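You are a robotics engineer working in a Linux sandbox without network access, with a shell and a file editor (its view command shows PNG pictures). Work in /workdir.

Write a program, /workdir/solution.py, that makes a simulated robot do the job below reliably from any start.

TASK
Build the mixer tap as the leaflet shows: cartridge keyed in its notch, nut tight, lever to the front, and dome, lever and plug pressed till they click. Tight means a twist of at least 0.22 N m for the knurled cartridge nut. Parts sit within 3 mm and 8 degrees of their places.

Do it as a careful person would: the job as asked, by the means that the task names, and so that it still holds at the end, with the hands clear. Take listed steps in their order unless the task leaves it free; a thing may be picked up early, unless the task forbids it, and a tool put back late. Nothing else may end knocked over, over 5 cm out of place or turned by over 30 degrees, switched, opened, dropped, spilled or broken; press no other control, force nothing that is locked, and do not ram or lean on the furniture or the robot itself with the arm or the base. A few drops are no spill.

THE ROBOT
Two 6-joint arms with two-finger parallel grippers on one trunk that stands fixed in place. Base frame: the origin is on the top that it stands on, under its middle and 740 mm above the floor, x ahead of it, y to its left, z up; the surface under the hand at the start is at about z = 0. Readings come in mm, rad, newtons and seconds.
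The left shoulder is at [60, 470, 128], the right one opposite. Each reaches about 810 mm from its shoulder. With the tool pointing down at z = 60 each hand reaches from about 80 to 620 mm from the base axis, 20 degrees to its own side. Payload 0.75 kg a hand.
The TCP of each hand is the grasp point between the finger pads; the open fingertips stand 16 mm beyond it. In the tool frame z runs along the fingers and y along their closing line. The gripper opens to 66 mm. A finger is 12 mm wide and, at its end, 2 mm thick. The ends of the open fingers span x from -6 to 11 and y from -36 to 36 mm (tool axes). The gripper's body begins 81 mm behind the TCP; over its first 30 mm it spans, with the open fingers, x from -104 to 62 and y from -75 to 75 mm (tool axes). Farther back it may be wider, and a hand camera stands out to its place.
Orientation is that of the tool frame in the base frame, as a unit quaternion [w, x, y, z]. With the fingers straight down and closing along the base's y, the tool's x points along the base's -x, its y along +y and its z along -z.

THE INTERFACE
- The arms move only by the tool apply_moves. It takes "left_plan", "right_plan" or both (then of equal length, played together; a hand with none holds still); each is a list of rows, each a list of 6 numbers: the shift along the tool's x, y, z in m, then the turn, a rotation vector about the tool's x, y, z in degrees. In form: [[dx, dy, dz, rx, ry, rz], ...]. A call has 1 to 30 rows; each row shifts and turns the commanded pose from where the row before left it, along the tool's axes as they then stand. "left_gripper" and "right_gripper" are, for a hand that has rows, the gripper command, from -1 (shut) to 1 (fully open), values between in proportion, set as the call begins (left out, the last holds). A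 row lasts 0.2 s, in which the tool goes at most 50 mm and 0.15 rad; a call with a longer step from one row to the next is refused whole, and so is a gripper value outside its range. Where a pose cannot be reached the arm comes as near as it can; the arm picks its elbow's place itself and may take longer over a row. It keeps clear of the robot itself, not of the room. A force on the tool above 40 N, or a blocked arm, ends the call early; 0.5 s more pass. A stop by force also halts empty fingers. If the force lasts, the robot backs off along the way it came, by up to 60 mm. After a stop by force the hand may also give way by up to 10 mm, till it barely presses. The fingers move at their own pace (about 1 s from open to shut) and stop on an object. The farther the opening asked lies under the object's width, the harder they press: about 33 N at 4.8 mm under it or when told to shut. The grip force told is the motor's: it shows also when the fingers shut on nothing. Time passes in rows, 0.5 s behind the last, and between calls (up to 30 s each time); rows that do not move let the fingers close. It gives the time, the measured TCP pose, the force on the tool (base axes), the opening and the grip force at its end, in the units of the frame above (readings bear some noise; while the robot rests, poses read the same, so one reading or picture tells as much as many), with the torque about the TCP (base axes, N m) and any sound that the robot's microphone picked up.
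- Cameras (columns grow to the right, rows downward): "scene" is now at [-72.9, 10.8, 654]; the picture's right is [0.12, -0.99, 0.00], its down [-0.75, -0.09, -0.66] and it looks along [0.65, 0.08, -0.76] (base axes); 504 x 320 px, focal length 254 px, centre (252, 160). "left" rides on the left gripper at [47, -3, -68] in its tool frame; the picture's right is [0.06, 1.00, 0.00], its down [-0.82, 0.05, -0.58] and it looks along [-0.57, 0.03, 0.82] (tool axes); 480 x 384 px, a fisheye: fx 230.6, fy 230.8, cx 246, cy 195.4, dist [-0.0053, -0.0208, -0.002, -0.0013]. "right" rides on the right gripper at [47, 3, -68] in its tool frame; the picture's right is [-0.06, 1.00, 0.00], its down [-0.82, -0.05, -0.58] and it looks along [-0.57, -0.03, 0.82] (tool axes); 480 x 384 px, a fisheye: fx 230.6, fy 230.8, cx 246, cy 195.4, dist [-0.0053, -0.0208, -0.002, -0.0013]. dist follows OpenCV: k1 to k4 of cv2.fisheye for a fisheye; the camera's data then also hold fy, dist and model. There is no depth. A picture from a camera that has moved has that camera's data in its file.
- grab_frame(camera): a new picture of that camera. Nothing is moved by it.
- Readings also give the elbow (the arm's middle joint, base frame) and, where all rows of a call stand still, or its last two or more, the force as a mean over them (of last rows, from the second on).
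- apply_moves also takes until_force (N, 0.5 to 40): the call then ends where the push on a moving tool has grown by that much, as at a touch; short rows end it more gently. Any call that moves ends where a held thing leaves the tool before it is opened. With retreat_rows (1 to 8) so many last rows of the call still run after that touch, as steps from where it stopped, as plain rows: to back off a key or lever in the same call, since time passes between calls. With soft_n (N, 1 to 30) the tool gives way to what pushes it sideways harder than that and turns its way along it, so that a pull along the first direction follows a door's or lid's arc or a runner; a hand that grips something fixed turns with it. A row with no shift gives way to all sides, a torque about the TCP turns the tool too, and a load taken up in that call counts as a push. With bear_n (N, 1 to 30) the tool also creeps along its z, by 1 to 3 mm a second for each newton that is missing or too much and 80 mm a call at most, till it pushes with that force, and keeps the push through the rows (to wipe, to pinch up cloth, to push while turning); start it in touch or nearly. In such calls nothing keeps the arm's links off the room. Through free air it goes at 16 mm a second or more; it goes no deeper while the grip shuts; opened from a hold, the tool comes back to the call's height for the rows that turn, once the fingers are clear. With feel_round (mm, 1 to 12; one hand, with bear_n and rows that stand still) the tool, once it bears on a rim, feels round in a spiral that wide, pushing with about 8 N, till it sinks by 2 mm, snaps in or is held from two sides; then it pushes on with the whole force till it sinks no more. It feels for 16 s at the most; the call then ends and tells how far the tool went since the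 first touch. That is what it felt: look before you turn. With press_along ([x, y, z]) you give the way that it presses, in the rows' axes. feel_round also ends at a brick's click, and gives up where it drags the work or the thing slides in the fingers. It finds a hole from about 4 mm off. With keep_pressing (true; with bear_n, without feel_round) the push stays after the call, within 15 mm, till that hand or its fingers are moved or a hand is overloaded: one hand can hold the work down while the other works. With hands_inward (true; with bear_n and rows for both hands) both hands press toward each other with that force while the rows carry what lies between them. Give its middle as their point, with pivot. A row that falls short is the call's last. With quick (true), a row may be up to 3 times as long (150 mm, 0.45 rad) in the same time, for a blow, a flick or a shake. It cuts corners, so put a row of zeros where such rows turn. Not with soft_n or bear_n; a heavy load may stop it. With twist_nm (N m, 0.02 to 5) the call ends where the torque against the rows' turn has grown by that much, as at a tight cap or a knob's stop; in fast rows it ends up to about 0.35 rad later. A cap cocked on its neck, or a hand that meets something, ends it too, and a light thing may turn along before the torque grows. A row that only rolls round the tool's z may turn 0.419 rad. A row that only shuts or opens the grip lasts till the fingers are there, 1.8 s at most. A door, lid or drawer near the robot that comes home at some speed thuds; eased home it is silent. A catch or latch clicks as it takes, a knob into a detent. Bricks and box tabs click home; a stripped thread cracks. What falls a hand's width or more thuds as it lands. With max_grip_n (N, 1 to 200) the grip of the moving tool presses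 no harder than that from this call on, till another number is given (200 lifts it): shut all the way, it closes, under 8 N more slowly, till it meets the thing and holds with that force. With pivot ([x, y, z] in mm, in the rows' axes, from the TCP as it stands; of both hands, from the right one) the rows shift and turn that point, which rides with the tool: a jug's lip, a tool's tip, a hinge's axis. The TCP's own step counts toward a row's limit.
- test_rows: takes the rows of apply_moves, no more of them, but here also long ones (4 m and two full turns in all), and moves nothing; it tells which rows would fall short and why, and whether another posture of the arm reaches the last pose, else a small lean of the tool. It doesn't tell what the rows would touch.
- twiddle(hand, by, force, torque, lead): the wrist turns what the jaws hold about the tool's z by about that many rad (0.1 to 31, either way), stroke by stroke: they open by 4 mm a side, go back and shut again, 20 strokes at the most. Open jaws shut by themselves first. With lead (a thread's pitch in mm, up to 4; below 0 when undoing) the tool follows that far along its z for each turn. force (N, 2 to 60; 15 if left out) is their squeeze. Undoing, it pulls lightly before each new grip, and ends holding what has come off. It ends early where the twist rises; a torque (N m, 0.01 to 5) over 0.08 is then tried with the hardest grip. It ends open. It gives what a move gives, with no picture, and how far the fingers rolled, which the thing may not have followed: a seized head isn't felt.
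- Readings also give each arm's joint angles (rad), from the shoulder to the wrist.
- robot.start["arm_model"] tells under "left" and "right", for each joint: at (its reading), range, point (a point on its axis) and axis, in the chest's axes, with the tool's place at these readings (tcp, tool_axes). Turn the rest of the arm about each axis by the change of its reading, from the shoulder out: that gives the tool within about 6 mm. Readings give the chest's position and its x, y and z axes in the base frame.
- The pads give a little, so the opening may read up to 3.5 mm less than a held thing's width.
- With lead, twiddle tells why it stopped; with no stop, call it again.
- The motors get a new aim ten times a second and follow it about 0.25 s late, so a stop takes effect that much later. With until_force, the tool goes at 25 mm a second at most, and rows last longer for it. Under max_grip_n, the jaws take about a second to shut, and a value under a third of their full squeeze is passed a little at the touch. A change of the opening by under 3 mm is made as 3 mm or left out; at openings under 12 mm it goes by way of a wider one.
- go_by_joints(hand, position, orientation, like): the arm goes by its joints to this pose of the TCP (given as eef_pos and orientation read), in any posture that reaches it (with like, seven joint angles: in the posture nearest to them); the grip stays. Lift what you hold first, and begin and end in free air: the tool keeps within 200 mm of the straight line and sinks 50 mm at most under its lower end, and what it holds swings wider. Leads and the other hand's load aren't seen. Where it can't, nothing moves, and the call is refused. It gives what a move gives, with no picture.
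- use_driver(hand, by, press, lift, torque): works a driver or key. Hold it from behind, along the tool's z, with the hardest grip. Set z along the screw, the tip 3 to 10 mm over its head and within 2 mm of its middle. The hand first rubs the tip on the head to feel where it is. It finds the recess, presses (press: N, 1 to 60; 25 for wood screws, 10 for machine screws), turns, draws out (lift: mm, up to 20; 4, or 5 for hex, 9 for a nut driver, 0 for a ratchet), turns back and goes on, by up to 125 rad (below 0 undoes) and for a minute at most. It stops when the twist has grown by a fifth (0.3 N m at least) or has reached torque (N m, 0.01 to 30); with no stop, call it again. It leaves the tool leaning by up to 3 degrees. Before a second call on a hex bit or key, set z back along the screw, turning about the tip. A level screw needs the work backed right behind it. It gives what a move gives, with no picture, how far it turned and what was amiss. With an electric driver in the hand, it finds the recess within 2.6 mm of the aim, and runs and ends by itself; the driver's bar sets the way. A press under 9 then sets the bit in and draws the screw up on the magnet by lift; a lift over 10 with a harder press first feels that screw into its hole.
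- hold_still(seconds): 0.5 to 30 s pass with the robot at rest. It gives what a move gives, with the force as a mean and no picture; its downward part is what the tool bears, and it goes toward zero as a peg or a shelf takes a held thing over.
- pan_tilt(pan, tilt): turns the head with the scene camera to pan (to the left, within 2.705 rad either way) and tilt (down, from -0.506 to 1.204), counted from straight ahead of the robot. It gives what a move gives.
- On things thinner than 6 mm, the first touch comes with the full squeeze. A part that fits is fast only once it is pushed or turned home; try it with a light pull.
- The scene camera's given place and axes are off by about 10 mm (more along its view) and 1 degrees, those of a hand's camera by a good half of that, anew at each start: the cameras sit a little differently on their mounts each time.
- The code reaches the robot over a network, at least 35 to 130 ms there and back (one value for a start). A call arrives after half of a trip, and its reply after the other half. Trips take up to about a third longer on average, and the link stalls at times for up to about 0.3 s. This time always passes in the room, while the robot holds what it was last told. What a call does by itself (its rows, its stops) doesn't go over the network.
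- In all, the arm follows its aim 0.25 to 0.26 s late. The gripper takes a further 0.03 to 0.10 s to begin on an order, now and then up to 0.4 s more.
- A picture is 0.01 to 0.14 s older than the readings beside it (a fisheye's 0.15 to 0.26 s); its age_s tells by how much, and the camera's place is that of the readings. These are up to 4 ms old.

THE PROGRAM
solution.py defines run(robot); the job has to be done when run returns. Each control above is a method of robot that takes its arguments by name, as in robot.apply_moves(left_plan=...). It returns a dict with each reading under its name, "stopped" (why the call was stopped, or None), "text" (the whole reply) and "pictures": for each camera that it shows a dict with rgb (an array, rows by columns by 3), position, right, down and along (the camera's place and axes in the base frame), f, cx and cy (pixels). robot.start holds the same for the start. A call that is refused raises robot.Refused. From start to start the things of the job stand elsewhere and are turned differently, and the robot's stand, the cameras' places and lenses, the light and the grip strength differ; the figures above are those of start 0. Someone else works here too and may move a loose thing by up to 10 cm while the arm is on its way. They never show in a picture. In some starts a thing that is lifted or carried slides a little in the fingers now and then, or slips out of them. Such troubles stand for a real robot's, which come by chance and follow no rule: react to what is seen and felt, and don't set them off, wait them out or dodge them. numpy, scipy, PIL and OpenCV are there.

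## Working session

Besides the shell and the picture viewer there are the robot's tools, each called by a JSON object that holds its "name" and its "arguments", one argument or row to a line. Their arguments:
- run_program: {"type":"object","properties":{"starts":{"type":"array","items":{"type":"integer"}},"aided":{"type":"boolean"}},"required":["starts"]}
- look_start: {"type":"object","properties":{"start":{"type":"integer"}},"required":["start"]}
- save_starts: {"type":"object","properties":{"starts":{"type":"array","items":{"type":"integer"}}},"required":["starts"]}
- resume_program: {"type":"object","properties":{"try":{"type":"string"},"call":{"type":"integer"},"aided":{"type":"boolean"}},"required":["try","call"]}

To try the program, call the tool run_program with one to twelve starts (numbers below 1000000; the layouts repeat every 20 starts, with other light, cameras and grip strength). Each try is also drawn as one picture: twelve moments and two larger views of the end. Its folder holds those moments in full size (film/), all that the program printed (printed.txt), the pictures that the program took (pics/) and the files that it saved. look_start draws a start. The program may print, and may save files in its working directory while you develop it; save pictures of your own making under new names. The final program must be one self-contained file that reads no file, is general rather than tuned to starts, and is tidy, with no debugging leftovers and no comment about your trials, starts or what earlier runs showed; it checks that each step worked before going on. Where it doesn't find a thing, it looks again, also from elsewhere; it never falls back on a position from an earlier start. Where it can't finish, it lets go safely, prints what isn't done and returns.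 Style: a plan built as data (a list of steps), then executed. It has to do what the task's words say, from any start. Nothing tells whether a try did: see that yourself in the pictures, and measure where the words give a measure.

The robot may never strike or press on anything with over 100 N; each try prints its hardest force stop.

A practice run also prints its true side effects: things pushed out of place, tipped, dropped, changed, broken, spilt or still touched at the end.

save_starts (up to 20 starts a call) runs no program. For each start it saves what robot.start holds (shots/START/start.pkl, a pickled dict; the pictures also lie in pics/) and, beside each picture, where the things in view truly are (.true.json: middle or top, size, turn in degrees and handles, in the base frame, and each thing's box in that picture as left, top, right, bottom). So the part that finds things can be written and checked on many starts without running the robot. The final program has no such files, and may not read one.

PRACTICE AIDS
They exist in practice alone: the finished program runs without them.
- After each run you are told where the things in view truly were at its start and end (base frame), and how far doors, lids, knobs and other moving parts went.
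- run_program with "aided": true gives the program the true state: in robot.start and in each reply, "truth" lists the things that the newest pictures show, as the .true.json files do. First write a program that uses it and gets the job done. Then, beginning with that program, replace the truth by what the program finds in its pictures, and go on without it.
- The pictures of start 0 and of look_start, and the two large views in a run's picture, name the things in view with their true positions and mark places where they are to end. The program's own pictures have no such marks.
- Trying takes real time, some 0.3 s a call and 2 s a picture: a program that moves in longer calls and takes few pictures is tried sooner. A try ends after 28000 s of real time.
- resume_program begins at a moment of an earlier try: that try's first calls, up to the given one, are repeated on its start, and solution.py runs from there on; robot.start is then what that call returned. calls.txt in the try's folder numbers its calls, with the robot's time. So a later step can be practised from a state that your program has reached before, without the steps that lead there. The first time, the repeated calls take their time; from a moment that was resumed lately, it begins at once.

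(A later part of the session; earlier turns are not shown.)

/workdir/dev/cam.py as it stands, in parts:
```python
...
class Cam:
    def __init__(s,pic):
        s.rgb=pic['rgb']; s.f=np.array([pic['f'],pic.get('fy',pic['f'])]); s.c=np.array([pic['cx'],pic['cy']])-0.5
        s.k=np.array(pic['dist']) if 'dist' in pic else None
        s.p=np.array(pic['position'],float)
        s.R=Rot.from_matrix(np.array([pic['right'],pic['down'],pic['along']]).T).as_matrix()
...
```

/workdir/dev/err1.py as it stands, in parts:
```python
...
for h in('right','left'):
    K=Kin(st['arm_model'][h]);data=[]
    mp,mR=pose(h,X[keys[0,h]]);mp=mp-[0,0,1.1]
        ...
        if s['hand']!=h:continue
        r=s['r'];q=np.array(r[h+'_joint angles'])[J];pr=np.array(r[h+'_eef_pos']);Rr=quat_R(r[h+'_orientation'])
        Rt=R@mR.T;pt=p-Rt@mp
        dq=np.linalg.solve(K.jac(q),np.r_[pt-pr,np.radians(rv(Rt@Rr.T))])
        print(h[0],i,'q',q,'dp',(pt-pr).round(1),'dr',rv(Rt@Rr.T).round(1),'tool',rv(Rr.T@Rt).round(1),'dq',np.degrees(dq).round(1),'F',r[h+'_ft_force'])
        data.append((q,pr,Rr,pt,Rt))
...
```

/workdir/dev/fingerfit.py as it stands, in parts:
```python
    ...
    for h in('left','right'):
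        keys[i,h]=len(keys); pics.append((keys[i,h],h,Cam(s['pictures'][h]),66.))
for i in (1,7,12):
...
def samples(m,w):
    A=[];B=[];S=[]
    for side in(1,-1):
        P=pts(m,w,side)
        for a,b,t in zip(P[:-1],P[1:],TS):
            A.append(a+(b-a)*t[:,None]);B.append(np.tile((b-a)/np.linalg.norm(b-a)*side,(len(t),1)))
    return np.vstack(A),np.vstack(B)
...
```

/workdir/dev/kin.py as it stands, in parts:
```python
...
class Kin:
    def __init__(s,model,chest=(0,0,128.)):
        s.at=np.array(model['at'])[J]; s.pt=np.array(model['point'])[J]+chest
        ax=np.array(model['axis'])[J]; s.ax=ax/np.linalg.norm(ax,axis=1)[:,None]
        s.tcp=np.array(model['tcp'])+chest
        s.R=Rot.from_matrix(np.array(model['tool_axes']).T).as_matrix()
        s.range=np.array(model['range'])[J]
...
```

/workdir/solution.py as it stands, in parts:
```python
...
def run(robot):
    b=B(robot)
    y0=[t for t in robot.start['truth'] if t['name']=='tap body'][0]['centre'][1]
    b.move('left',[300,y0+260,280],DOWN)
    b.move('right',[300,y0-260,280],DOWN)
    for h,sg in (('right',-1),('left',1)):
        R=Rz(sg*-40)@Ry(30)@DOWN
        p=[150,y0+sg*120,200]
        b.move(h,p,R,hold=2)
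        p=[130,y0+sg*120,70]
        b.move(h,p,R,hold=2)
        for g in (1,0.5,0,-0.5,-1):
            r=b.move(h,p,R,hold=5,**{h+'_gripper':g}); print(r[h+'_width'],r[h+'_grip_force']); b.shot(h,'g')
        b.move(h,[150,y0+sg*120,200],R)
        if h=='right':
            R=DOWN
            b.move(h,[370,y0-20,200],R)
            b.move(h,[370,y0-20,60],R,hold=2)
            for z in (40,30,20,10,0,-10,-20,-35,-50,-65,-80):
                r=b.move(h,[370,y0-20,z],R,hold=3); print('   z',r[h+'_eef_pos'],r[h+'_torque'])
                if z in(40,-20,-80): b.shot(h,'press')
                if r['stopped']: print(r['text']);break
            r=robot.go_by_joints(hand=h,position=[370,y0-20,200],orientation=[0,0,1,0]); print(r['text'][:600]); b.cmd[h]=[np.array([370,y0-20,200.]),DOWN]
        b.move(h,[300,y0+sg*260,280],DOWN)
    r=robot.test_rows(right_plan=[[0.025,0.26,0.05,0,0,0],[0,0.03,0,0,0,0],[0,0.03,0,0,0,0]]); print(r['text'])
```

```bash
mkdir -p /workdir/src; cd /workdir/src; cat > a_geom.py <<'EOF'
import cv2
import numpy as np

UP = np.array([0.0, 0.0, 1.0])


class Trouble(Exception):
    """A step did not work out as planned."""


# ------------------------------------------------------------------ geometry
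# Poses are 4 x 4 matrices in mm. Unless said otherwise they are given in the board
# frame: origin on the table under the tap body, x to the back, y to the left, z up.

def unit(v):
    return v / (np.linalg.norm(v, axis=-1, keepdims=True) + 1e-12)


def wrap(degrees):
    return (degrees + 180) % 360 - 180


def rotation(degrees):
    return cv2.Rodrigues(np.radians(np.asarray(degrees, float)))[0]


def rotation_vector(R):
    skew = np.array([R[2, 1] - R[1, 2], R[0, 2] - R[2, 0], R[1, 0] - R[0, 1]]) / 2
    sine, cosine = np.linalg.norm(skew), (np.trace(R) - 1) / 2
    if cosine < -0.99:
        return np.degrees(cv2.Rodrigues(np.ascontiguousarray(R))[0].ravel())
    return unit(skew) * np.degrees(np.arctan2(sine, cosine))


def pose(place=(0, 0, 0), turn=(0, 0, 0)):
    T = np.eye(4)
    T[:3, :3] = turn if np.ndim(turn) == 2 else rotation(turn)
    T[:3, 3] = place
    return T


def upright(x, y, z, yaw=0.0):
    return pose((x, y, z), (0, 0, yaw))


def hand_pose(place, yaw, lean):
    """Fingers down and leaning towards yaw, the way that the hand's camera looks."""
    return pose(place, rotation((0, 0, yaw)) @ rotation((0, -lean, 0)) @ np.diag([-1.0, 1, -1]))


def inverse(T):
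    return pose(-T[:3, :3].T @ T[:3, 3], T[:3, :3].T)


def carry(T, points):
    return np.asarray(points, float) @ T[:3, :3].T + T[:3, 3]


def nudged(T, step):
    """T shifted by step[:3] (mm) and turned about its own origin by step[3:] (degrees)."""
    return pose(T[:3, 3] + step[:3], rotation(step[3:]) @ T[:3, :3])


def raised(T, height):
    return pose(T[:3, 3] + UP * height, T[:3, :3])


def difference(A, B):
    """The step that nudges B into A."""
    return np.r_[A[:3, 3] - B[:3, 3], rotation_vector(A[:3, :3] @ B[:3, :3].T)]


def yaw_of(T):
    return np.degrees(np.arctan2(T[1, 0], T[0, 0]))


def tilt_of(T):
    return np.degrees(np.arccos(np.clip(T[2, 2], -1, 1)))


def heading(degrees):
    a = np.radians(degrees)
    return np.stack([np.cos(a), np.sin(a), 0 * a], -1)


def grid(*axes):
    return np.stack(np.meshgrid(*axes, indexing="ij"), -1).reshape(-1, len(axes))


def span(half, step):
    return np.arange(-(half // step), half // step + 1) * step


def slopes(function, size):
    """Value and Jacobian at zero of a function of a vector."""
    value = function(np.zeros(size))
    return value, np.stack([function(1e-3 * e) - value for e in np.eye(size)], -1) / 1e-3
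EOF
cat > b_view.py <<'EOF'


# ------------------------------------------------------------------ outlines
# An outline is an array of edge samples. Each row holds a point, the edge's direction,
# the direction across the edge, and how the colour changes in that direction.

LIGHTER = np.full(3, 0.58)
WARMER = np.array([1.06, 0.0, -1.06])
REDDER = np.array([1.2, -1.2, 0.0])
DARKER, COOLER, CHANGED = -LIGHTER, -WARMER, np.zeros(3)


def line(a, b, across, change, count):
    a, b = np.array(a, float), np.array(b, float)
    points = a + (b - a) * ((np.arange(count) + 0.5) / count)[:, None]
    return np.hstack([points, np.tile(np.r_[unit(b - a), across, change], (count, 1))])


def circle(radius, z, change, count, start=0.0, end=360.0):
    out = heading(start + (end - start) * (np.arange(count) + 0.5) / count)
    return np.hstack([radius * out + z * UP, np.cross(UP, out), out, np.tile(change, (count, 1))])


def flanks(radius, eye):
    """Bearings at which the sides of an upright cylinder are seen edge-on from eye."""
    towards = np.degrees(np.arctan2(eye[1], eye[0]))
    half = np.degrees(np.arccos(min(radius / (np.hypot(*eye[:2]) + 1e-9), 1)))
    return towards - half, towards + half


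def far_arc(radius, z, change, count, eye):
    first, second = flanks(radius, eye)
    return circle(radius, z, change, count, second, first + 360)


def near_arc(radius, z, change, count, eye):
    return circle(radius, z, change, count, *flanks(radius, eye))


def sides(radius, low, high, change, count, eye):
    return np.vstack([line(radius * out + low * UP, radius * out + high * UP, out, change, count)
                      for out in heading(np.array(flanks(radius, eye)))])


def placed(T, outline):
    turn = T[:3, :3].T
    return np.hstack([carry(T, outline[:, :3]), outline[:, 3:6] @ turn, outline[:, 6:9] @ turn,
                      outline[:, 9:]])


def drum(radius, low, high):
    """Corner points of a cylinder."""
    rim = radius * heading(np.arange(0.0, 360, 15))
    return np.vstack([rim + low * UP, rim + high * UP])


# ------------------------------------------------------------------ pictures

def pick(image, pixels):
    """Image values at an array of pixel places; zero outside the image."""
    flat = pixels.reshape(-1, 2).astype(np.float32)
    count = len(flat)
    flat = np.vstack([flat, np.zeros((-count % 1024, 2), np.float32)]).reshape(-1, 1024, 2)
    values = cv2.remap(image, flat, None, cv2.INTER_LINEAR)
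    return values.reshape(-1, *image.shape[2:])[:count].reshape(pixels.shape[:-1] + image.shape[2:])


def response(step, change):
    """How strongly colour steps go the way that an outline expects."""
    return np.where(np.any(change, -1), (step * change).sum(-1), 0.6 * np.linalg.norm(step, axis=-1))


class View:
    """A picture, its lens, the camera's pose and the pixels that nothing hides."""

    def __init__(self, picture):
        self.rgb = cv2.GaussianBlur(np.asarray(picture["rgb"], np.float32), (0, 0), 0.6)
        self.focal = np.array([picture["f"], picture.get("fy", picture["f"])])
        self.centre = np.array([picture["cx"], picture["cy"]]) - 0.5
        self.fisheye = picture.get("dist")
        axes = np.array([picture["right"], picture["down"], picture["along"]]).T
        left, _, right = np.linalg.svd(axes)
        self.camera = pose(picture["position"], left @ right)
        rows, columns = np.indices(self.rgb.shape[:2])
        self.clear = np.zeros(rows.shape, np.float32)
        self.clear[3:-3, 3:-3] = 1
        if self.fisheye is not None:
            self.clear[np.hypot(columns - self.centre[0], rows - self.centre[1]) > self.focal[0]] = 0

    def pixels(self, points):
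        """Pixel places of points that are given in the camera's frame."""
        off_axis = np.hypot(points[..., 0], points[..., 1]) + 1e-9
        angle = np.minimum(np.arctan2(off_axis, points[..., 2]), 1.5)
        if self.fisheye is None:
            radius = np.tan(angle)
        else:
            radius = angle * np.polyval([*self.fisheye[::-1], 1], angle * angle)
        return points[..., :2] * (radius / off_axis)[..., None] * self.focal + self.centre

    def seen(self, points):
        return self.pixels(carry(inverse(self.camera), points))

    def without(self, solids):
        """The mask of clear pixels, less those that the given convex solids cover."""
        clear = self.clear.copy()
        for corners in solids:
            ahead = carry(inverse(self.camera), corners)
            ahead = ahead[ahead[:, 2] > 0]
            if len(ahead) > 2:
                cv2.fillConvexPoly(clear, cv2.convexHull(self.pixels(ahead).round().astype(np.int32)), 0)
        return clear

    def project(self, outline):
        """Pixel places and outward normals of an outline given in the camera's frame."""
        points = outline[..., :3]
        places = self.pixels(points)
        along = unit(self.pixels(points + 0.1 * outline[..., 3:6]) - places)
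        normals = np.stack([along[..., 1], -along[..., 0]], -1)
        across = self.pixels(points + 0.1 * outline[..., 6:9]) - places
        return places, normals * np.sign((normals * across).sum(-1, keepdims=True))

    def match(self, outline, reach, clear):
        """For each sample: the best edge within reach pixels, its normal, whether there is
        one, and whether the sample is in sight."""
        places, normals = self.project(outline)
        offsets = span(reach + 2.5, 0.5)
        colours = pick(self.rgb, places[:, None] + offsets[:, None] * normals[:, None])
        steps, offsets = colours[:, 4:] - colours[:, :-4], offsets[2:-2]
        strength = response(steps, outline[:, None, 9:])
        peaks = (strength >= np.roll(strength, 1, 1)) & (strength > np.roll(strength, -1, 1))
        peaks &= (np.abs(offsets) <= reach + 0.5) & (strength > 9)
        best = (peaks * np.minimum(strength, 70) * np.exp(-(offsets / reach) ** 2)).argmax(1)
        # Colour is blurrier than brightness, so the whole step tells the edge's exact place.
        size = np.linalg.norm(steps, axis=-1)
        near = np.abs(offsets - offsets[best][:, None]) <= 1
        top, rows = np.clip((size * near).argmax(1), 1, len(offsets) - 2), np.arange(len(best))
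        before, at, after = size[rows, top - 1], size[rows, top], size[rows, top + 1]
        fine = np.clip((before - after) / np.minimum(before - 2 * at + after, -1e-6), -1, 1) / 4
        edges = places + (offsets[top] + fine)[:, None] * normals
        in_sight = pick(clear, places) > 0.99
        return edges, normals, peaks.any(1) & in_sight & (pick(clear, edges) > 0.99), in_sight

    def rate(self, outlines, blur, clear):
        """Edge support, from 0 to 1, for each of many outlines given in the camera's frame."""
        places, normals = self.project(outlines)
        soft = cv2.GaussianBlur(self.rgb, (0, 0), blur)
        steps = pick(soft, places + blur * normals) - pick(soft, places - blur * normals)
        weights = pick(clear, places)
        support = np.clip(response(steps, outlines[..., 9:]) / 25, -0.3, 1)
        return (support * weights).sum(-1) / (weights.sum(-1) + 0.2 * weights.shape[-1])

    def fit(self, outline_at, spread, reaches, clear, start=None, noise=1.0):
        """Find the parameters whose outline lies on the picture's edges.

        outline_at(parameters) gives the outline in the camera's frame; the parameters are
        expected around zero with the covariance spread."""
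        prior = np.linalg.inv(spread)
        values = np.zeros(len(spread)) if start is None else np.array(start, float)
        for reach in reaches:
            edges, normals, found, in_sight = self.match(outline_at(values), reach, clear)

            def misses(step):
                return ((self.pixels(outline_at(values + step)[:, :3]) - edges) * normals).sum(1)

            miss, slope = slopes(misses, len(values))
            for _ in range(4):
                weights = found / (1 + (3 * miss / reach) ** 2) / (noise * max(1, reach / 3)) ** 2
                information = slope.T @ (slope * weights[:, None]) + prior
                step = -np.linalg.solve(information, slope.T @ (weights * miss) + prior @ values)
                values, miss = values + step, miss + slope @ step
        hits = (found * np.exp(-miss ** 2)).sum()
        return Fit(values, np.linalg.inv(information), hits, hits / max(in_sight.sum(), 1))


Fit = namedtuple("Fit", "values spread hits share")
EOF
sed -i '1i from collections import namedtuple\n' a_geom.py
cat > c_arm.py <<'EOF'


# ------------------------------------------------------------------ the arms

JOINTS = [0, 1, 3, 4, 5, 6]
OPEN = 66.0
LEAST_ELBOW = 0.62
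# Half the band (rad) in which friction holds each joint, and that band's middle.
FRICTION = np.array([3.0, 19.0, 8.0, 2.5, 4.0, 3.5]) / 1000
SAG = np.array([0.0, -5.0, 0.0, 0.0, 0.0, 0.0]) / 1000
# Outline of a finger as its camera sees it, in the tool frame with the hand shut.
FINGER = np.array([[-20.0, 5.2, -36.1], [-1.3, -0.1, 14.9], [8.55, 0.35, 16.1], [15.5, 18.05, -21.1]])
FINGER_ROOT = np.array([[25.0, 20, -30], [30, 45, -35], [30, 120, -40], [20, 120, -100],
                        [-45, 60, -110], [-38, 9, -85]])
# Scatter of the errors of an arm: joint zeros, its stand, the camera's mount, and the rest.
ARM_ERRORS = np.r_[1.5, 1.5, 1.5, 3, 3, 3, 15, 15, 2, [0.4] * 3, [0.3] * 3, [0.5] * 3, [0.15] * 3]


def finger_points(points, width):
    return [(points + [0, width / 2, 0]) * [1, side, 1] for side in (1, -1)]


def finger_outline(width):
    """The edges of both fingers in the tool frame."""
    edges = []
    for corners in finger_points(FINGER, width):
        for a, b, count in zip(corners, corners[1:], (24, 5, 20)):
            across = np.cross(b - a, [47, 0, -68] - a) * -np.sign(corners[0, 1])
            edges.append(line(a, b, unit(across), LIGHTER, count))
    return np.vstack(edges)


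class Arm:
    """One arm: kinematics, calibration against the board, and friction-aware moves."""

    def __init__(self, robot, side):
        self.robot, self.side = robot, side
        model, chest = robot.start["arm_model"][side], np.array(robot.start["chest position"])
        self.rest = np.array(model["at"])[JOINTS]
        self.limits = np.array(model["range"])[JOINTS] + [0.08, -0.08]
        self.limits[2, 0] = LEAST_ELBOW
        self.pivots = np.array(model["point"])[JOINTS] + chest
        self.axes = unit(np.array(model["axis"])[JOINTS])
        left, _, right = np.linalg.svd(np.array(model["tool_axes"]).T)
        self.tool_at_rest = pose(model["tcp"] + chest, left @ right)
        self.from_base = np.eye(4)
        self.errors, self.spread = np.zeros(len(ARM_ERRORS)), np.diag(ARM_ERRORS ** 2)
        self.read(robot.start)
        self.mount = inverse(self.chain(self.joints)[0]) @ View(robot.start["pictures"][side]).camera
        self.command, self.last_look = self.joints.copy(), None
        self.lag = np.array([SAG - FRICTION, SAG + FRICTION])

    # -- kinematics

    def chain(self, joints):
        """The tool's pose in the base frame by the motors, and its Jacobian (mm, degrees)."""
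        T, pivots, axes = np.eye(4), [], []
        for pivot, axis, angle in zip(self.pivots, self.axes, joints - self.rest):
            pivots.append(carry(T, pivot))
            axes.append(T[:3, :3] @ axis)
            turn = rotation(axis * np.degrees(angle))
            T = T @ pose(pivot - turn @ pivot, turn)
        T, axes = T @ self.tool_at_rest, np.array(axes)
        return T, np.vstack([np.cross(axes, T[:3, 3] - pivots).T, np.degrees(axes).T])

    def tool(self, joints=None, errors=None):
        """Where the tool truly is."""
        joints = self.joints if joints is None else joints
        errors = self.errors if errors is None else errors
        T = self.from_base @ self.chain(joints + np.radians(errors[:6]))[0]
        return nudged(T, errors[15:] + np.r_[errors[6:9], 0, 0, 0])

    def camera(self, errors=None):
        errors = self.errors if errors is None else errors
        return self.tool(errors=errors) @ nudged(self.mount, errors[9:15])

    def solve(self, target, roll=None):
        """Joint readings that bring the tool to target, or None. The elbow is up; the
        wrist's roll is the one nearest to roll."""
        shifted = nudged(target, -self.errors[15:] - np.r_[self.errors[6:9], 0, 0, 0])
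        goal = inverse(self.from_base) @ shifted
        shoulder, elbow, wrist = self.pivots[[1, 2, 4]]
        centre = carry(goal, carry(inverse(self.tool_at_rest), wrist))
        upper, fore, distance = np.linalg.norm([elbow - shoulder, wrist - elbow, centre - shoulder], axis=1)
        if not abs(upper - fore) + 50 < distance < upper + fore - 2:
            return None

        def angle(axis, a, b):
            a, b = a - axis * (a @ axis), b - axis * (b @ axis)
            return np.arctan2(np.cross(a, b) @ axis, a @ b)

        def turn(joint, by):
            return rotation(self.axes[joint] * np.degrees(by))

        bend = np.arccos((distance ** 2 - upper ** 2 - fore ** 2) / (2 * upper * fore))
        step = np.zeros(6)
        step[0] = angle(self.axes[0], wrist - shoulder, centre - shoulder)
        step[2] = bend - angle(self.axes[2], elbow - shoulder, wrist - elbow)
        folded = elbow - shoulder + turn(2, step[2]) @ (wrist - elbow)
        step[1] = angle(self.axes[1], folded, turn(0, -step[0]) @ (centre - shoulder))
        rest = (turn(0, step[0]) @ turn(1, step[1]) @ turn(2, step[2])).T @ goal[:3, :3] \
            @ self.tool_at_rest[:3, :3].T
        pointing = rest @ self.axes[5]
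        step[3] = angle(self.axes[3], self.axes[5], pointing)
        step[4] = angle(self.axes[4], self.axes[5], turn(3, -step[3]) @ pointing)
        step[5] = angle(self.axes[5], self.axes[4], turn(4, -step[4]) @ turn(3, -step[3]) @ rest @ self.axes[4])
        joints = self.rest + step
        T, slope = self.chain(joints)
        joints += np.linalg.solve(slope, difference(goal, T)) - np.radians(self.errors[:6])
        joints[5] = np.radians(wrap(np.degrees(joints[5] - (roll or 0)))) + (roll or 0)
        inside = (joints > self.limits[:, 0]) & (joints < self.limits[:, 1])
        return joints if inside.all() and abs(joints[3]) < 1.5 and joints[4] > 0.3 else None

    # -- readings

    def read(self, reply):
        """Take in a reply. The tool's place is read more finely than the joints are."""
        joints = np.array(reply[self.side + "_joint angles"])[JOINTS]
        T, slope = self.chain(joints)
        slope, miss = slope[:3], reply[self.side + "_eef_pos"] - T[:3, 3]
        self.joints = joints + np.linalg.solve(slope.T @ slope + 200 ** 2 * np.eye(6), slope.T @ miss)
        self.width = reply[self.side + "_width"]
        force = reply.get(self.side + "_mean force", reply[self.side + "_ft_force"])
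        self.force = self.from_base[:3, :3] @ force
        self.reply = reply

    def clicked(self):
        return "click" in self.reply["text"].lower()

    # -- moving

    def play(self, commands, rests=0, **options):
        """Send the motors through a list of joint commands. Tells whether all were played."""
        rows, ends = [], []
        for goal in commands:
            start = ends[-1] if ends else self.command
            step = difference(self.chain(goal)[0], self.chain(start)[0])
            count = int(max(np.linalg.norm(step[:3]) / 32, np.linalg.norm(step[3:]) / 7,
                            np.abs(goal - start).max() / 0.125)) + 1
            for joints in np.linspace(start, goal, count + 1)[1:]:
                before = self.chain(ends[-1] if ends else self.command)[0]
                row = inverse(before) @ self.chain(joints)[0]
                rows.append([*(row[:3, 3] / 1000), *rotation_vector(row[:3, :3])])
                ends.append(joints)
        rows += [[0.0] * 6] * rests
        ends += [ends[-1] if ends else self.command] * rests
        for first in range(0, len(rows), 30):
            batch = [[float(v) for v in row] for row in rows[first:first + 30]]
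            self.read(self.robot.apply_moves(**{self.side + "_plan": batch}, **options))
            if self.reply["stopped"] or "measured one" in self.reply["text"]:
                self.command = self.joints.copy()
                return False
            self.command = ends[first + len(batch) - 1]
        return True

    def follow(self, path, **options):
        """Move through a list of joint readings, leading each joint by its friction."""
        commands, start, before = [], self.joints, self.joints
        lead = np.clip(self.command - self.joints, *self.lag)
        for joints in path:
            motion = joints - before
            share = np.clip(np.abs(motion) / 0.0006, 0, 1)
            lead = lead + share * (np.where(motion > 0, self.lag[1], self.lag[0]) - lead)
            if np.abs(motion).max() > 0.03:
                commands.append(before + 0.2 * motion + lead)
            commands.append(joints + lead)
            before = joints
        if not self.play(commands, rests=1, **options):
            return False
        moved = (self.joints - start) * np.sign(motion) > 0.0015 if len(path) == 1 else np.abs(motion) > 0.004
        return self.learn(moved, motion > 0)

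    def learn(self, moved, forward):
        """Fit the friction bands to how far the joints trail their commands now."""
        trail = self.command - self.joints
        for joint in range(6):
            low, high = self.lag[:, joint]
            edge = int(trail[joint] > high) if not low <= trail[joint] <= high else int(forward[joint])
            if moved[joint] or not low <= trail[joint] <= high:
                self.lag[edge, joint] = trail[joint]
                width = np.clip(np.diff(self.lag[:, joint])[0], 1.3 * FRICTION[joint], 2.6 * FRICTION[joint])
                self.lag[1 - edge, joint] = trail[joint] + (-width if edge else width)
        return True

    def line_to(self, target):
        """Joint readings along the straight way to target."""
        start, path = self.tool(), [self.joints]
        step = difference(target, start)
        count = int(max(np.linalg.norm(step[:3]) / 20, np.linalg.norm(step[3:]) / 6)) + 1
        for k in range(count):
            joints = self.solve(nudged(start, step * (k + 1) / count), path[-1][5])
            if joints is not None:
                path.append(joints)
        if joints is None:
            raise Trouble("a pose is out of reach")
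        return path[1:]

    def go(self, target, within=None, **options):
        """Move straight to target; with within, correct till the tool is that near (mm)."""
        for _ in range(6):
            if not self.follow(self.line_to(target), **options):
                return False
            miss = difference(target, self.tool())
            if within is None or np.linalg.norm(miss * [1, 1, 0.7, 1, 1, 0.5]) < within:
                break
        return True

    def set_grip(self, width, **options):
        self.play([], rests=1, **{self.side + "_gripper": float(2 * width / OPEN - 1)}, **options)

    # -- seeing

    def snap(self):
        """A picture from the hand's camera with the fingers masked out."""
        view = View(self.robot.grab_frame(camera=self.side)["pictures"][self.side])
        view.camera = self.camera()
        to_camera = inverse(nudged(self.mount, self.errors[9:15]))
        for corners in finger_points(np.vstack([FINGER, FINGER_ROOT]), self.width):
            border = np.linspace(corners, np.roll(corners, -1, 0), 12, axis=1).reshape(-1, 3)
            border = [view.pixels(carry(to_camera, border)).round().astype(np.int32)]
            cv2.fillPoly(view.clear, border, 0)
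            cv2.polylines(view.clear, border, True, 0, 5)
        return view

    def find_mount(self, pictures):
        """Find the camera's true place on the hand from (picture, opening) pairs."""
        spread, total = np.diag([5.0, 5, 5, 0.5, 0.5, 0.5]) ** 2, np.zeros(6)
        for number, (picture, width) in enumerate(pictures):
            view, fingers = View(picture), finger_outline(width)

            def outline_at(step):
                return placed(inverse(nudged(self.mount, total + step)), fingers)

            start = np.zeros(6)
            if number == 0:
                shifts = grid(*[span(16, 1.6)] * 3)
                points = outline_at(start)[:, :3] - (shifts @ self.mount[:3, :3])[:, None]
                places, normals = view.pixels(points), view.project(outline_at(start))[1]
                dark = cv2.GaussianBlur((view.rgb.mean(2) < 75).astype(np.float32), (0, 0), 2)
                contrast = pick(dark, places - 3 * normals) - pick(dark, places + 3 * normals)
                start[:3] = shifts[contrast.mean(1).argmax()]
            fit = view.fit(outline_at, spread, (6, 4, 3, 2, 2), view.clear, start, noise=0.4)
            if fit.share < 0.5:
                raise Trouble(f"the {self.side} camera does not see its fingers")
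            total, spread = total + fit.values, fit.spread
        self.mount = nudged(self.mount, total)

    def register(self, view, outline, solids):
        """Fit the camera's pose to an outline of known things and learn the arm's errors."""
        here = self.tool()
        if self.last_look is not None:
            keep = np.exp(-np.linalg.norm(difference(here, self.last_look) * [1, 1, 1, 3, 3, 2]) / 150)
            fade = np.r_[np.ones(15), np.full(6, keep)]
            self.errors = self.errors * fade
            self.spread = self.spread * np.outer(fade, fade) + np.diag((1 - fade ** 2 * 0.97 ** (fade < 1)) * ARM_ERRORS ** 2)
        expected = view.camera = self.camera()
        _, slope = slopes(lambda step: difference(self.camera(self.errors + step), expected), len(self.errors))
        spread = slope @ self.spread @ slope.T

        def outline_at(step):
            return placed(inverse(nudged(expected, step)), outline)

        start = np.zeros(6)
        if self.last_look is None:
            turns = np.pad(grid(*[span(10, 1.7)] * 3), ((0, 0), (3, 0)))
            support = view.rate(np.array([outline_at(turn)[::2] for turn in turns]), 4, view.clear)
            fits = [view.fit(outline_at, spread, (16, 12, 8, 6, 4, 3, 2), view.clear, turns[k])
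                    for k in np.argsort(-support)[:12]]
            start = max(fits, key=lambda fit: fit.hits).values
            view.camera = nudged(expected, start)
        doubt = np.sqrt(np.trace(spread[:3, :3]) + 12 * np.trace(spread[3:, 3:]))
        reaches = (8, 6, 4, 3, 2, 2) if doubt > 3 else (4, 3, 2, 2)
        fit = view.fit(outline_at, spread, reaches, view.without(solids), start, noise=1.5)
        if fit.share < 0.35 or fit.hits < (60 if self.last_look is None else 12):
            view.camera = expected
            return False
        gain = self.spread @ slope.T @ np.linalg.inv(spread)
        self.errors = self.errors + gain @ fit.values
        self.spread = self.spread - gain @ (spread - fit.spread) @ gain.T
        self.last_look, view.camera, view.fit_info = here, self.camera(), fit
        return True
EOF
cat > d_parts.py <<'EOF'


# ------------------------------------------------------------------ the board and the parts

BOARD_TOP, PLATE_TOP, BODY_TOP, BODY_RADIUS = 12.0, 24.0, 124.0, 21.0


def board_outline(eye):
    """Edges of the board, the body's base plate and its white stripe, as seen from eye."""
    edges = []
    for x, way in ((-75, -1), (185, 1)):
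        z = 0 if way * (eye[0] - x) > 0 else BOARD_TOP
        edges.append(line([x, -288, z], [x, 288, z], [way, 0, 0], COOLER, 70))
    for way in (1, -1):
        z = 0 if way * eye[1] > 290 else BOARD_TOP
        edges.append(line([-73, way * 290, z], [183, way * 290, z], [0, way, 0], COOLER, 30))
        z = BOARD_TOP if way * eye[1] > 65 else PLATE_TOP
        edges.append(line([-22, way * 65, z], [22, way * 65, z], [0, way, 0], WARMER, 12))
        edges.append(line([-54, way * 50.3, PLATE_TOP], [-49, way * 50.3, PLATE_TOP], [0, way, 0], DARKER, 3))
    z = BOARD_TOP if eye[0] > 55 else PLATE_TOP
    edges.append(line([55, -33, z], [55, 33, z], [1, 0, 0], WARMER, 16))
    edges.append(line([-48.4, -48, PLATE_TOP], [-48.4, 48, PLATE_TOP], [1, 0, 0], DARKER, 24))
    if eye[0] < -55:
        edges.append(line([-54.8, -48, PLATE_TOP], [-54.8, 48, PLATE_TOP], [-1, 0, 0], DARKER, 24))
    return np.vstack(edges)


def find_board(view):
    """The board frame's pose in the base frame, from the scene camera, or None."""
    to_camera = inverse(view.camera)
    outline = board_outline(np.array([-300.0, 0, 600]))
    best = []
    for yaw in span(30, 3):
        turned = placed(to_camera @ upright(0, 0, 0, yaw), outline[::3])
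        shifts = grid(np.arange(130.0, 480, 10), span(250, 10), [0])
        support = view.rate(turned + np.pad(shifts @ to_camera[:3, :3].T, ((0, 0), (0, 9)))[:, None], 2, view.clear)
        best.append((support.max(), upright(*shifts[support.argmax()], yaw)))
    fits = []
    for _, guess in sorted(best, key=lambda entry: -entry[0])[:3]:
        fit = view.fit(lambda step: placed(to_camera @ nudged(guess, step), outline),
                       np.diag([20.0, 20, 15, 1, 1, 5]) ** 2, (6, 4, 3, 2), view.clear)
        fits.append((fit.share, nudged(guess, fit.values)))
    share, board = max(fits, key=lambda entry: entry[0])
    if share < 0.45:
        return None
    eye = view.camera[:3, 3]
    return upright(*(eye + (board[:3, 3] - eye) * eye[2] / (eye[2] - board[2, 3])), yaw_of(board))
EOF
cat > ../dev/build.sh <<'EOF'
#!/bin/bash
cat /workdir/src/[a-z]_*.py > /workdir/dev/core.py
EOF
chmod +x ../dev/build.sh; ../dev/build.sh; cd ../dev; cat > t0.py <<'EOF'
from core import *
import pickle,json,time
np.set_printoptions(precision=2,suppress=True,linewidth=200)
m,X,keys=pickle.load(open('finger.pkl','rb'))
class R: pass
for i in range(20):
    r=R();r.start=pickle.load(open(f'../shots/{i}/start.pkl','rb'));t=time.time()
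    B=find_board(View(r.start['pictures']['scene']))
    y0=[x for x in json.load(open(f'../shots/{i}/pics/000_scene.true.json'))['things'] if x['name']=='tap body'][0]['centre'][1]
    out=[i,B[:3,3]-[275,y0,0],round(yaw_of(B),1),round(time.time()-t,1)]
    for h in('left','right'):
        a=Arm(r,h);a.from_base=inverse(B);m0=a.mount;a.find_mount([(r.start['pictures'][h],66)])
        q=a.joints+[.2,-.2,.3,.3,-.3,1]
        assert np.abs(a.solve(a.tool(q),q[5])-q).max()<1e-5
        r.grab_frame=lambda camera:r.start
        v=a.snap();ok=a.register(v,board_outline(v.camera[:3,3]),[drum(22,24,125)])
        out+=[(a.mount[:3,3]-m0[:3,3]).round(1),ok and (round(v.fit_info.hits),round(v.fit_info.share,2)),a.errors[:6].round(1)]
    print(*out,round(time.time()-t,1))
EOF
python3 t0.py
```

```text
0 [ 1.78 21.87  0.  ] 0.9 1.5 [-0.5  1.6 -3.3] (124, np.float64(0.83)) [-1.  -0.4  0.3  0.4  0.5  1. ] [-3.7  2.6  1.9] (141, np.float64(0.86)) [ 1.   0.2 -0.4 -2.   1.4 -2.4] 2.4
1 [-12.6   -2.84   0.  ] -1.1 1.4 [-3.2  2.  -0.3] (106, np.float64(0.87)) [ 0.9  0.1  0.1 -1.4 -0.7  0.3] [ 1.3  7.  -0.4] (107, np.float64(0.71)) [ 0.5 -0.1  0.2 -1.2 -2.4  2.3] 2.3
2 [ -6.68 -11.83   0.  ] 0.8 1.4 [ 4.4 -2.4  1.9] (199, np.float64(0.86)) [ 0.7  0.1 -0.2  0.2 -2.7  1.7] [ 1.7  4.9 -3.6] (115, np.float64(0.8)) [ 0.6 -0.3 -0.  -2.  -0.1 -1.6] 2.3
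3 [3.13 4.04 0.  ] 0.8 1.3 [-3.5 -2.1 -8.4] (110, np.float64(0.83)) [-0.2 -0.3 -0.1 -0.5 -1.5  2. ] [ 1.   2.5 -3.9] (161, np.float64(0.89)) [ 0.3 -0.1 -0.4 -0.1  1.1 -1.7] 2.2
4 [6.31 9.9  0.  ] -0.1 1.4 [ 9.7 -0.6 -8.5] (150, np.float64(0.87)) [-1.1 -0.4  0.1  1.1  1.9  1.5] [ 2.4 -3.4 -9.6] (150, np.float64(0.86)) [ 0.4 -0.  -0.4 -0.1 -2.  -0.1] 2.2
5 [-12.29   0.5    0.  ] -0.6 1.3 [ 3.3 -5.5 -1.5] (140, np.float64(0.77)) [ 0.6 -0.2  0.   0.2 -2.3  0.7] [-6.4  0.7  5.4] (145, np.float64(0.82)) [ 0.4 -0.3  0.   1.7 -0.8  0.9] 2.2
6 [3.54 1.67 0.  ] 0.1 1.3 [ 5.5 -4.2 -6.1] (120, np.float64(0.75)) [-0.1  0.   0.  -0.7  0.1  0. ] [-9.6 -4.   2.8] (126, np.float64(0.88)) [-0.  -0.1 -0.2  1.9 -0.5 -0.9] 2.1
7 [-11.22  -7.43   0.  ] -0.5 1.4 [ 7.3 -2.4 -3.8] (188, np.float64(0.84)) [ 0.2 -0.2 -0.1  2.5 -0.1  0.4] [ 2.  -5.7  8.5] (92, np.float64(0.81)) [ 1.5 -0.2  0.3 -4.4 -0.2 -5.4] 2.2
8 [-0.29 16.61  0.  ] 0.5 1.2 [ 2.  -5.2  2. ] (163, np.float64(0.81)) [-0.4 -0.5  0.2  2.1 -2.6  0. ] [-1.4  0.1 -1.5] (157, np.float64(0.92)) [ 1.5  0.2 -0.4 -0.4 -1.4 -3.8] 2.0
9 [7.81 6.14 0.  ] 0.1 1.2 [3.5 3.8 7.4] (138, np.float64(0.83)) [-0.4 -0.1  0.1 -1.1  1.5  0. ] [-4.  -3.5  5.9] (115, np.float64(0.87)) [ 1.2  0.2 -0.2 -1.6 -1.3 -5.1] 2.0
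10 [ 5.22 -4.81  0.  ] 0.4 1.2 [-1.5  3.8 11.7] (115, np.float64(0.8)) [-0.2 -0.  -0.1  0.3 -0.5  2. ] [-3.6 -1.2  4.6] (153, np.float64(0.88)) [ 0.8  0.1 -0.2 -5.2  1.6 -3.5] 2.0
11 [-9.91 -1.22  0.  ] -0.8 1.2 [-6.9 -5.1  1.6] (98, np.float64(0.77)) [ 0.3 -0.2 -0.  -1.   0.3  0.5] [-0.5  2.5  3.9] (137, np.float64(0.74)) [ 0.8 -0.1  0.  -0.6 -2.3  0.1] 2.1
12 [-2.17 14.52  0.  ] 0.0 1.3 [ 3.1 -1.2 -9. ] (185, np.float64(0.88)) [-0.7 -0.6  0.   4.9 -1.2 -0.8] [-4.9  0.3  5.9] (129, np.float64(0.88)) [ 0.9  0.1 -0.2 -0.4  0.7 -2.8] 2.1
13 [15.59  9.99  0.  ] -0.8 1.3 [-4.7  2.1  4.8] (152, np.float64(0.83)) [-0.2  0.  -0.2 -4.4 -0.2 -0.6] [ 3.6  3.  -6.7] (128, np.float64(0.78)) [-0.3  0.  -0.4  0.6 -2.7  2.7] 2.1
14 [ 2.87 -6.05  0.  ] -0.1 1.3 [-8.4  5.2 -0.1] (83, np.float64(0.83)) [ 0.  -0.1  0.1  0.3  1.4 -0.8] [-1.6  5.  -3.1] (84, np.float64(0.87)) [ 0.2 -0.1  0.1 -6.  -1.1  0.4] 2.1
15 [-10.82  10.02   0.  ] -0.3 1.3 [-0.9 -2.4 -0.8] (166, np.float64(0.84)) [ 0.6 -0.2  0.  -2.6 -0.5  0. ] [-3.9 -4.9  2.9] (146, np.float64(0.82)) [ 0.4 -0.3 -0.   3.4  1.  -0.3] 2.1
16 [-1.7   0.17  0.  ] 0.3 1.4 [ 1.5  4.1 -0.6] (91, np.float64(0.76)) [ 0.3  0.   0.1 -3.5  0.7  1.5] [-2.1 -4.9  5.3] (169, np.float64(0.87)) [-0.1 -0.1 -0.   2.   1.2 -1. ] 2.3
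17 [-10.27  -4.91   0.  ] -0.2 1.3 [ 4.1 -1.8 -1.8] (101, np.float64(0.74)) [ 2.  -0.1  0.  -4.7  1.  -4.7] [ 3.5 -0.9 -9.8] (125, np.float64(0.89)) [ 1.7 -0.3 -0.2 -3.8 -1.1 -3.3] 2.1
18 [ 3.25 -2.56  0.  ] 0.2 1.3 [-0.4  0.5  6.9] (148, np.float64(0.83)) [-1.  -0.1 -0.   3.1  1.1  2.4] [-3.3 -5.1  0.8] (118, np.float64(0.88)) [-0.3  0.  -0.2 -1.3 -0.4  2.4] 2.1
19 [21.21 12.54  0.  ] 0.2 1.3 [-1.3 -0.5  2.6] (106, np.float64(0.79)) [-0.4  0.1 -0.1 -3.9 -0.4 -0.5] [ 7.4  4.4 -5.9] (162, np.float64(0.8)) [ 0.2  0.4 -0.5 -3.6  0.3 -0.1] 2.1
```

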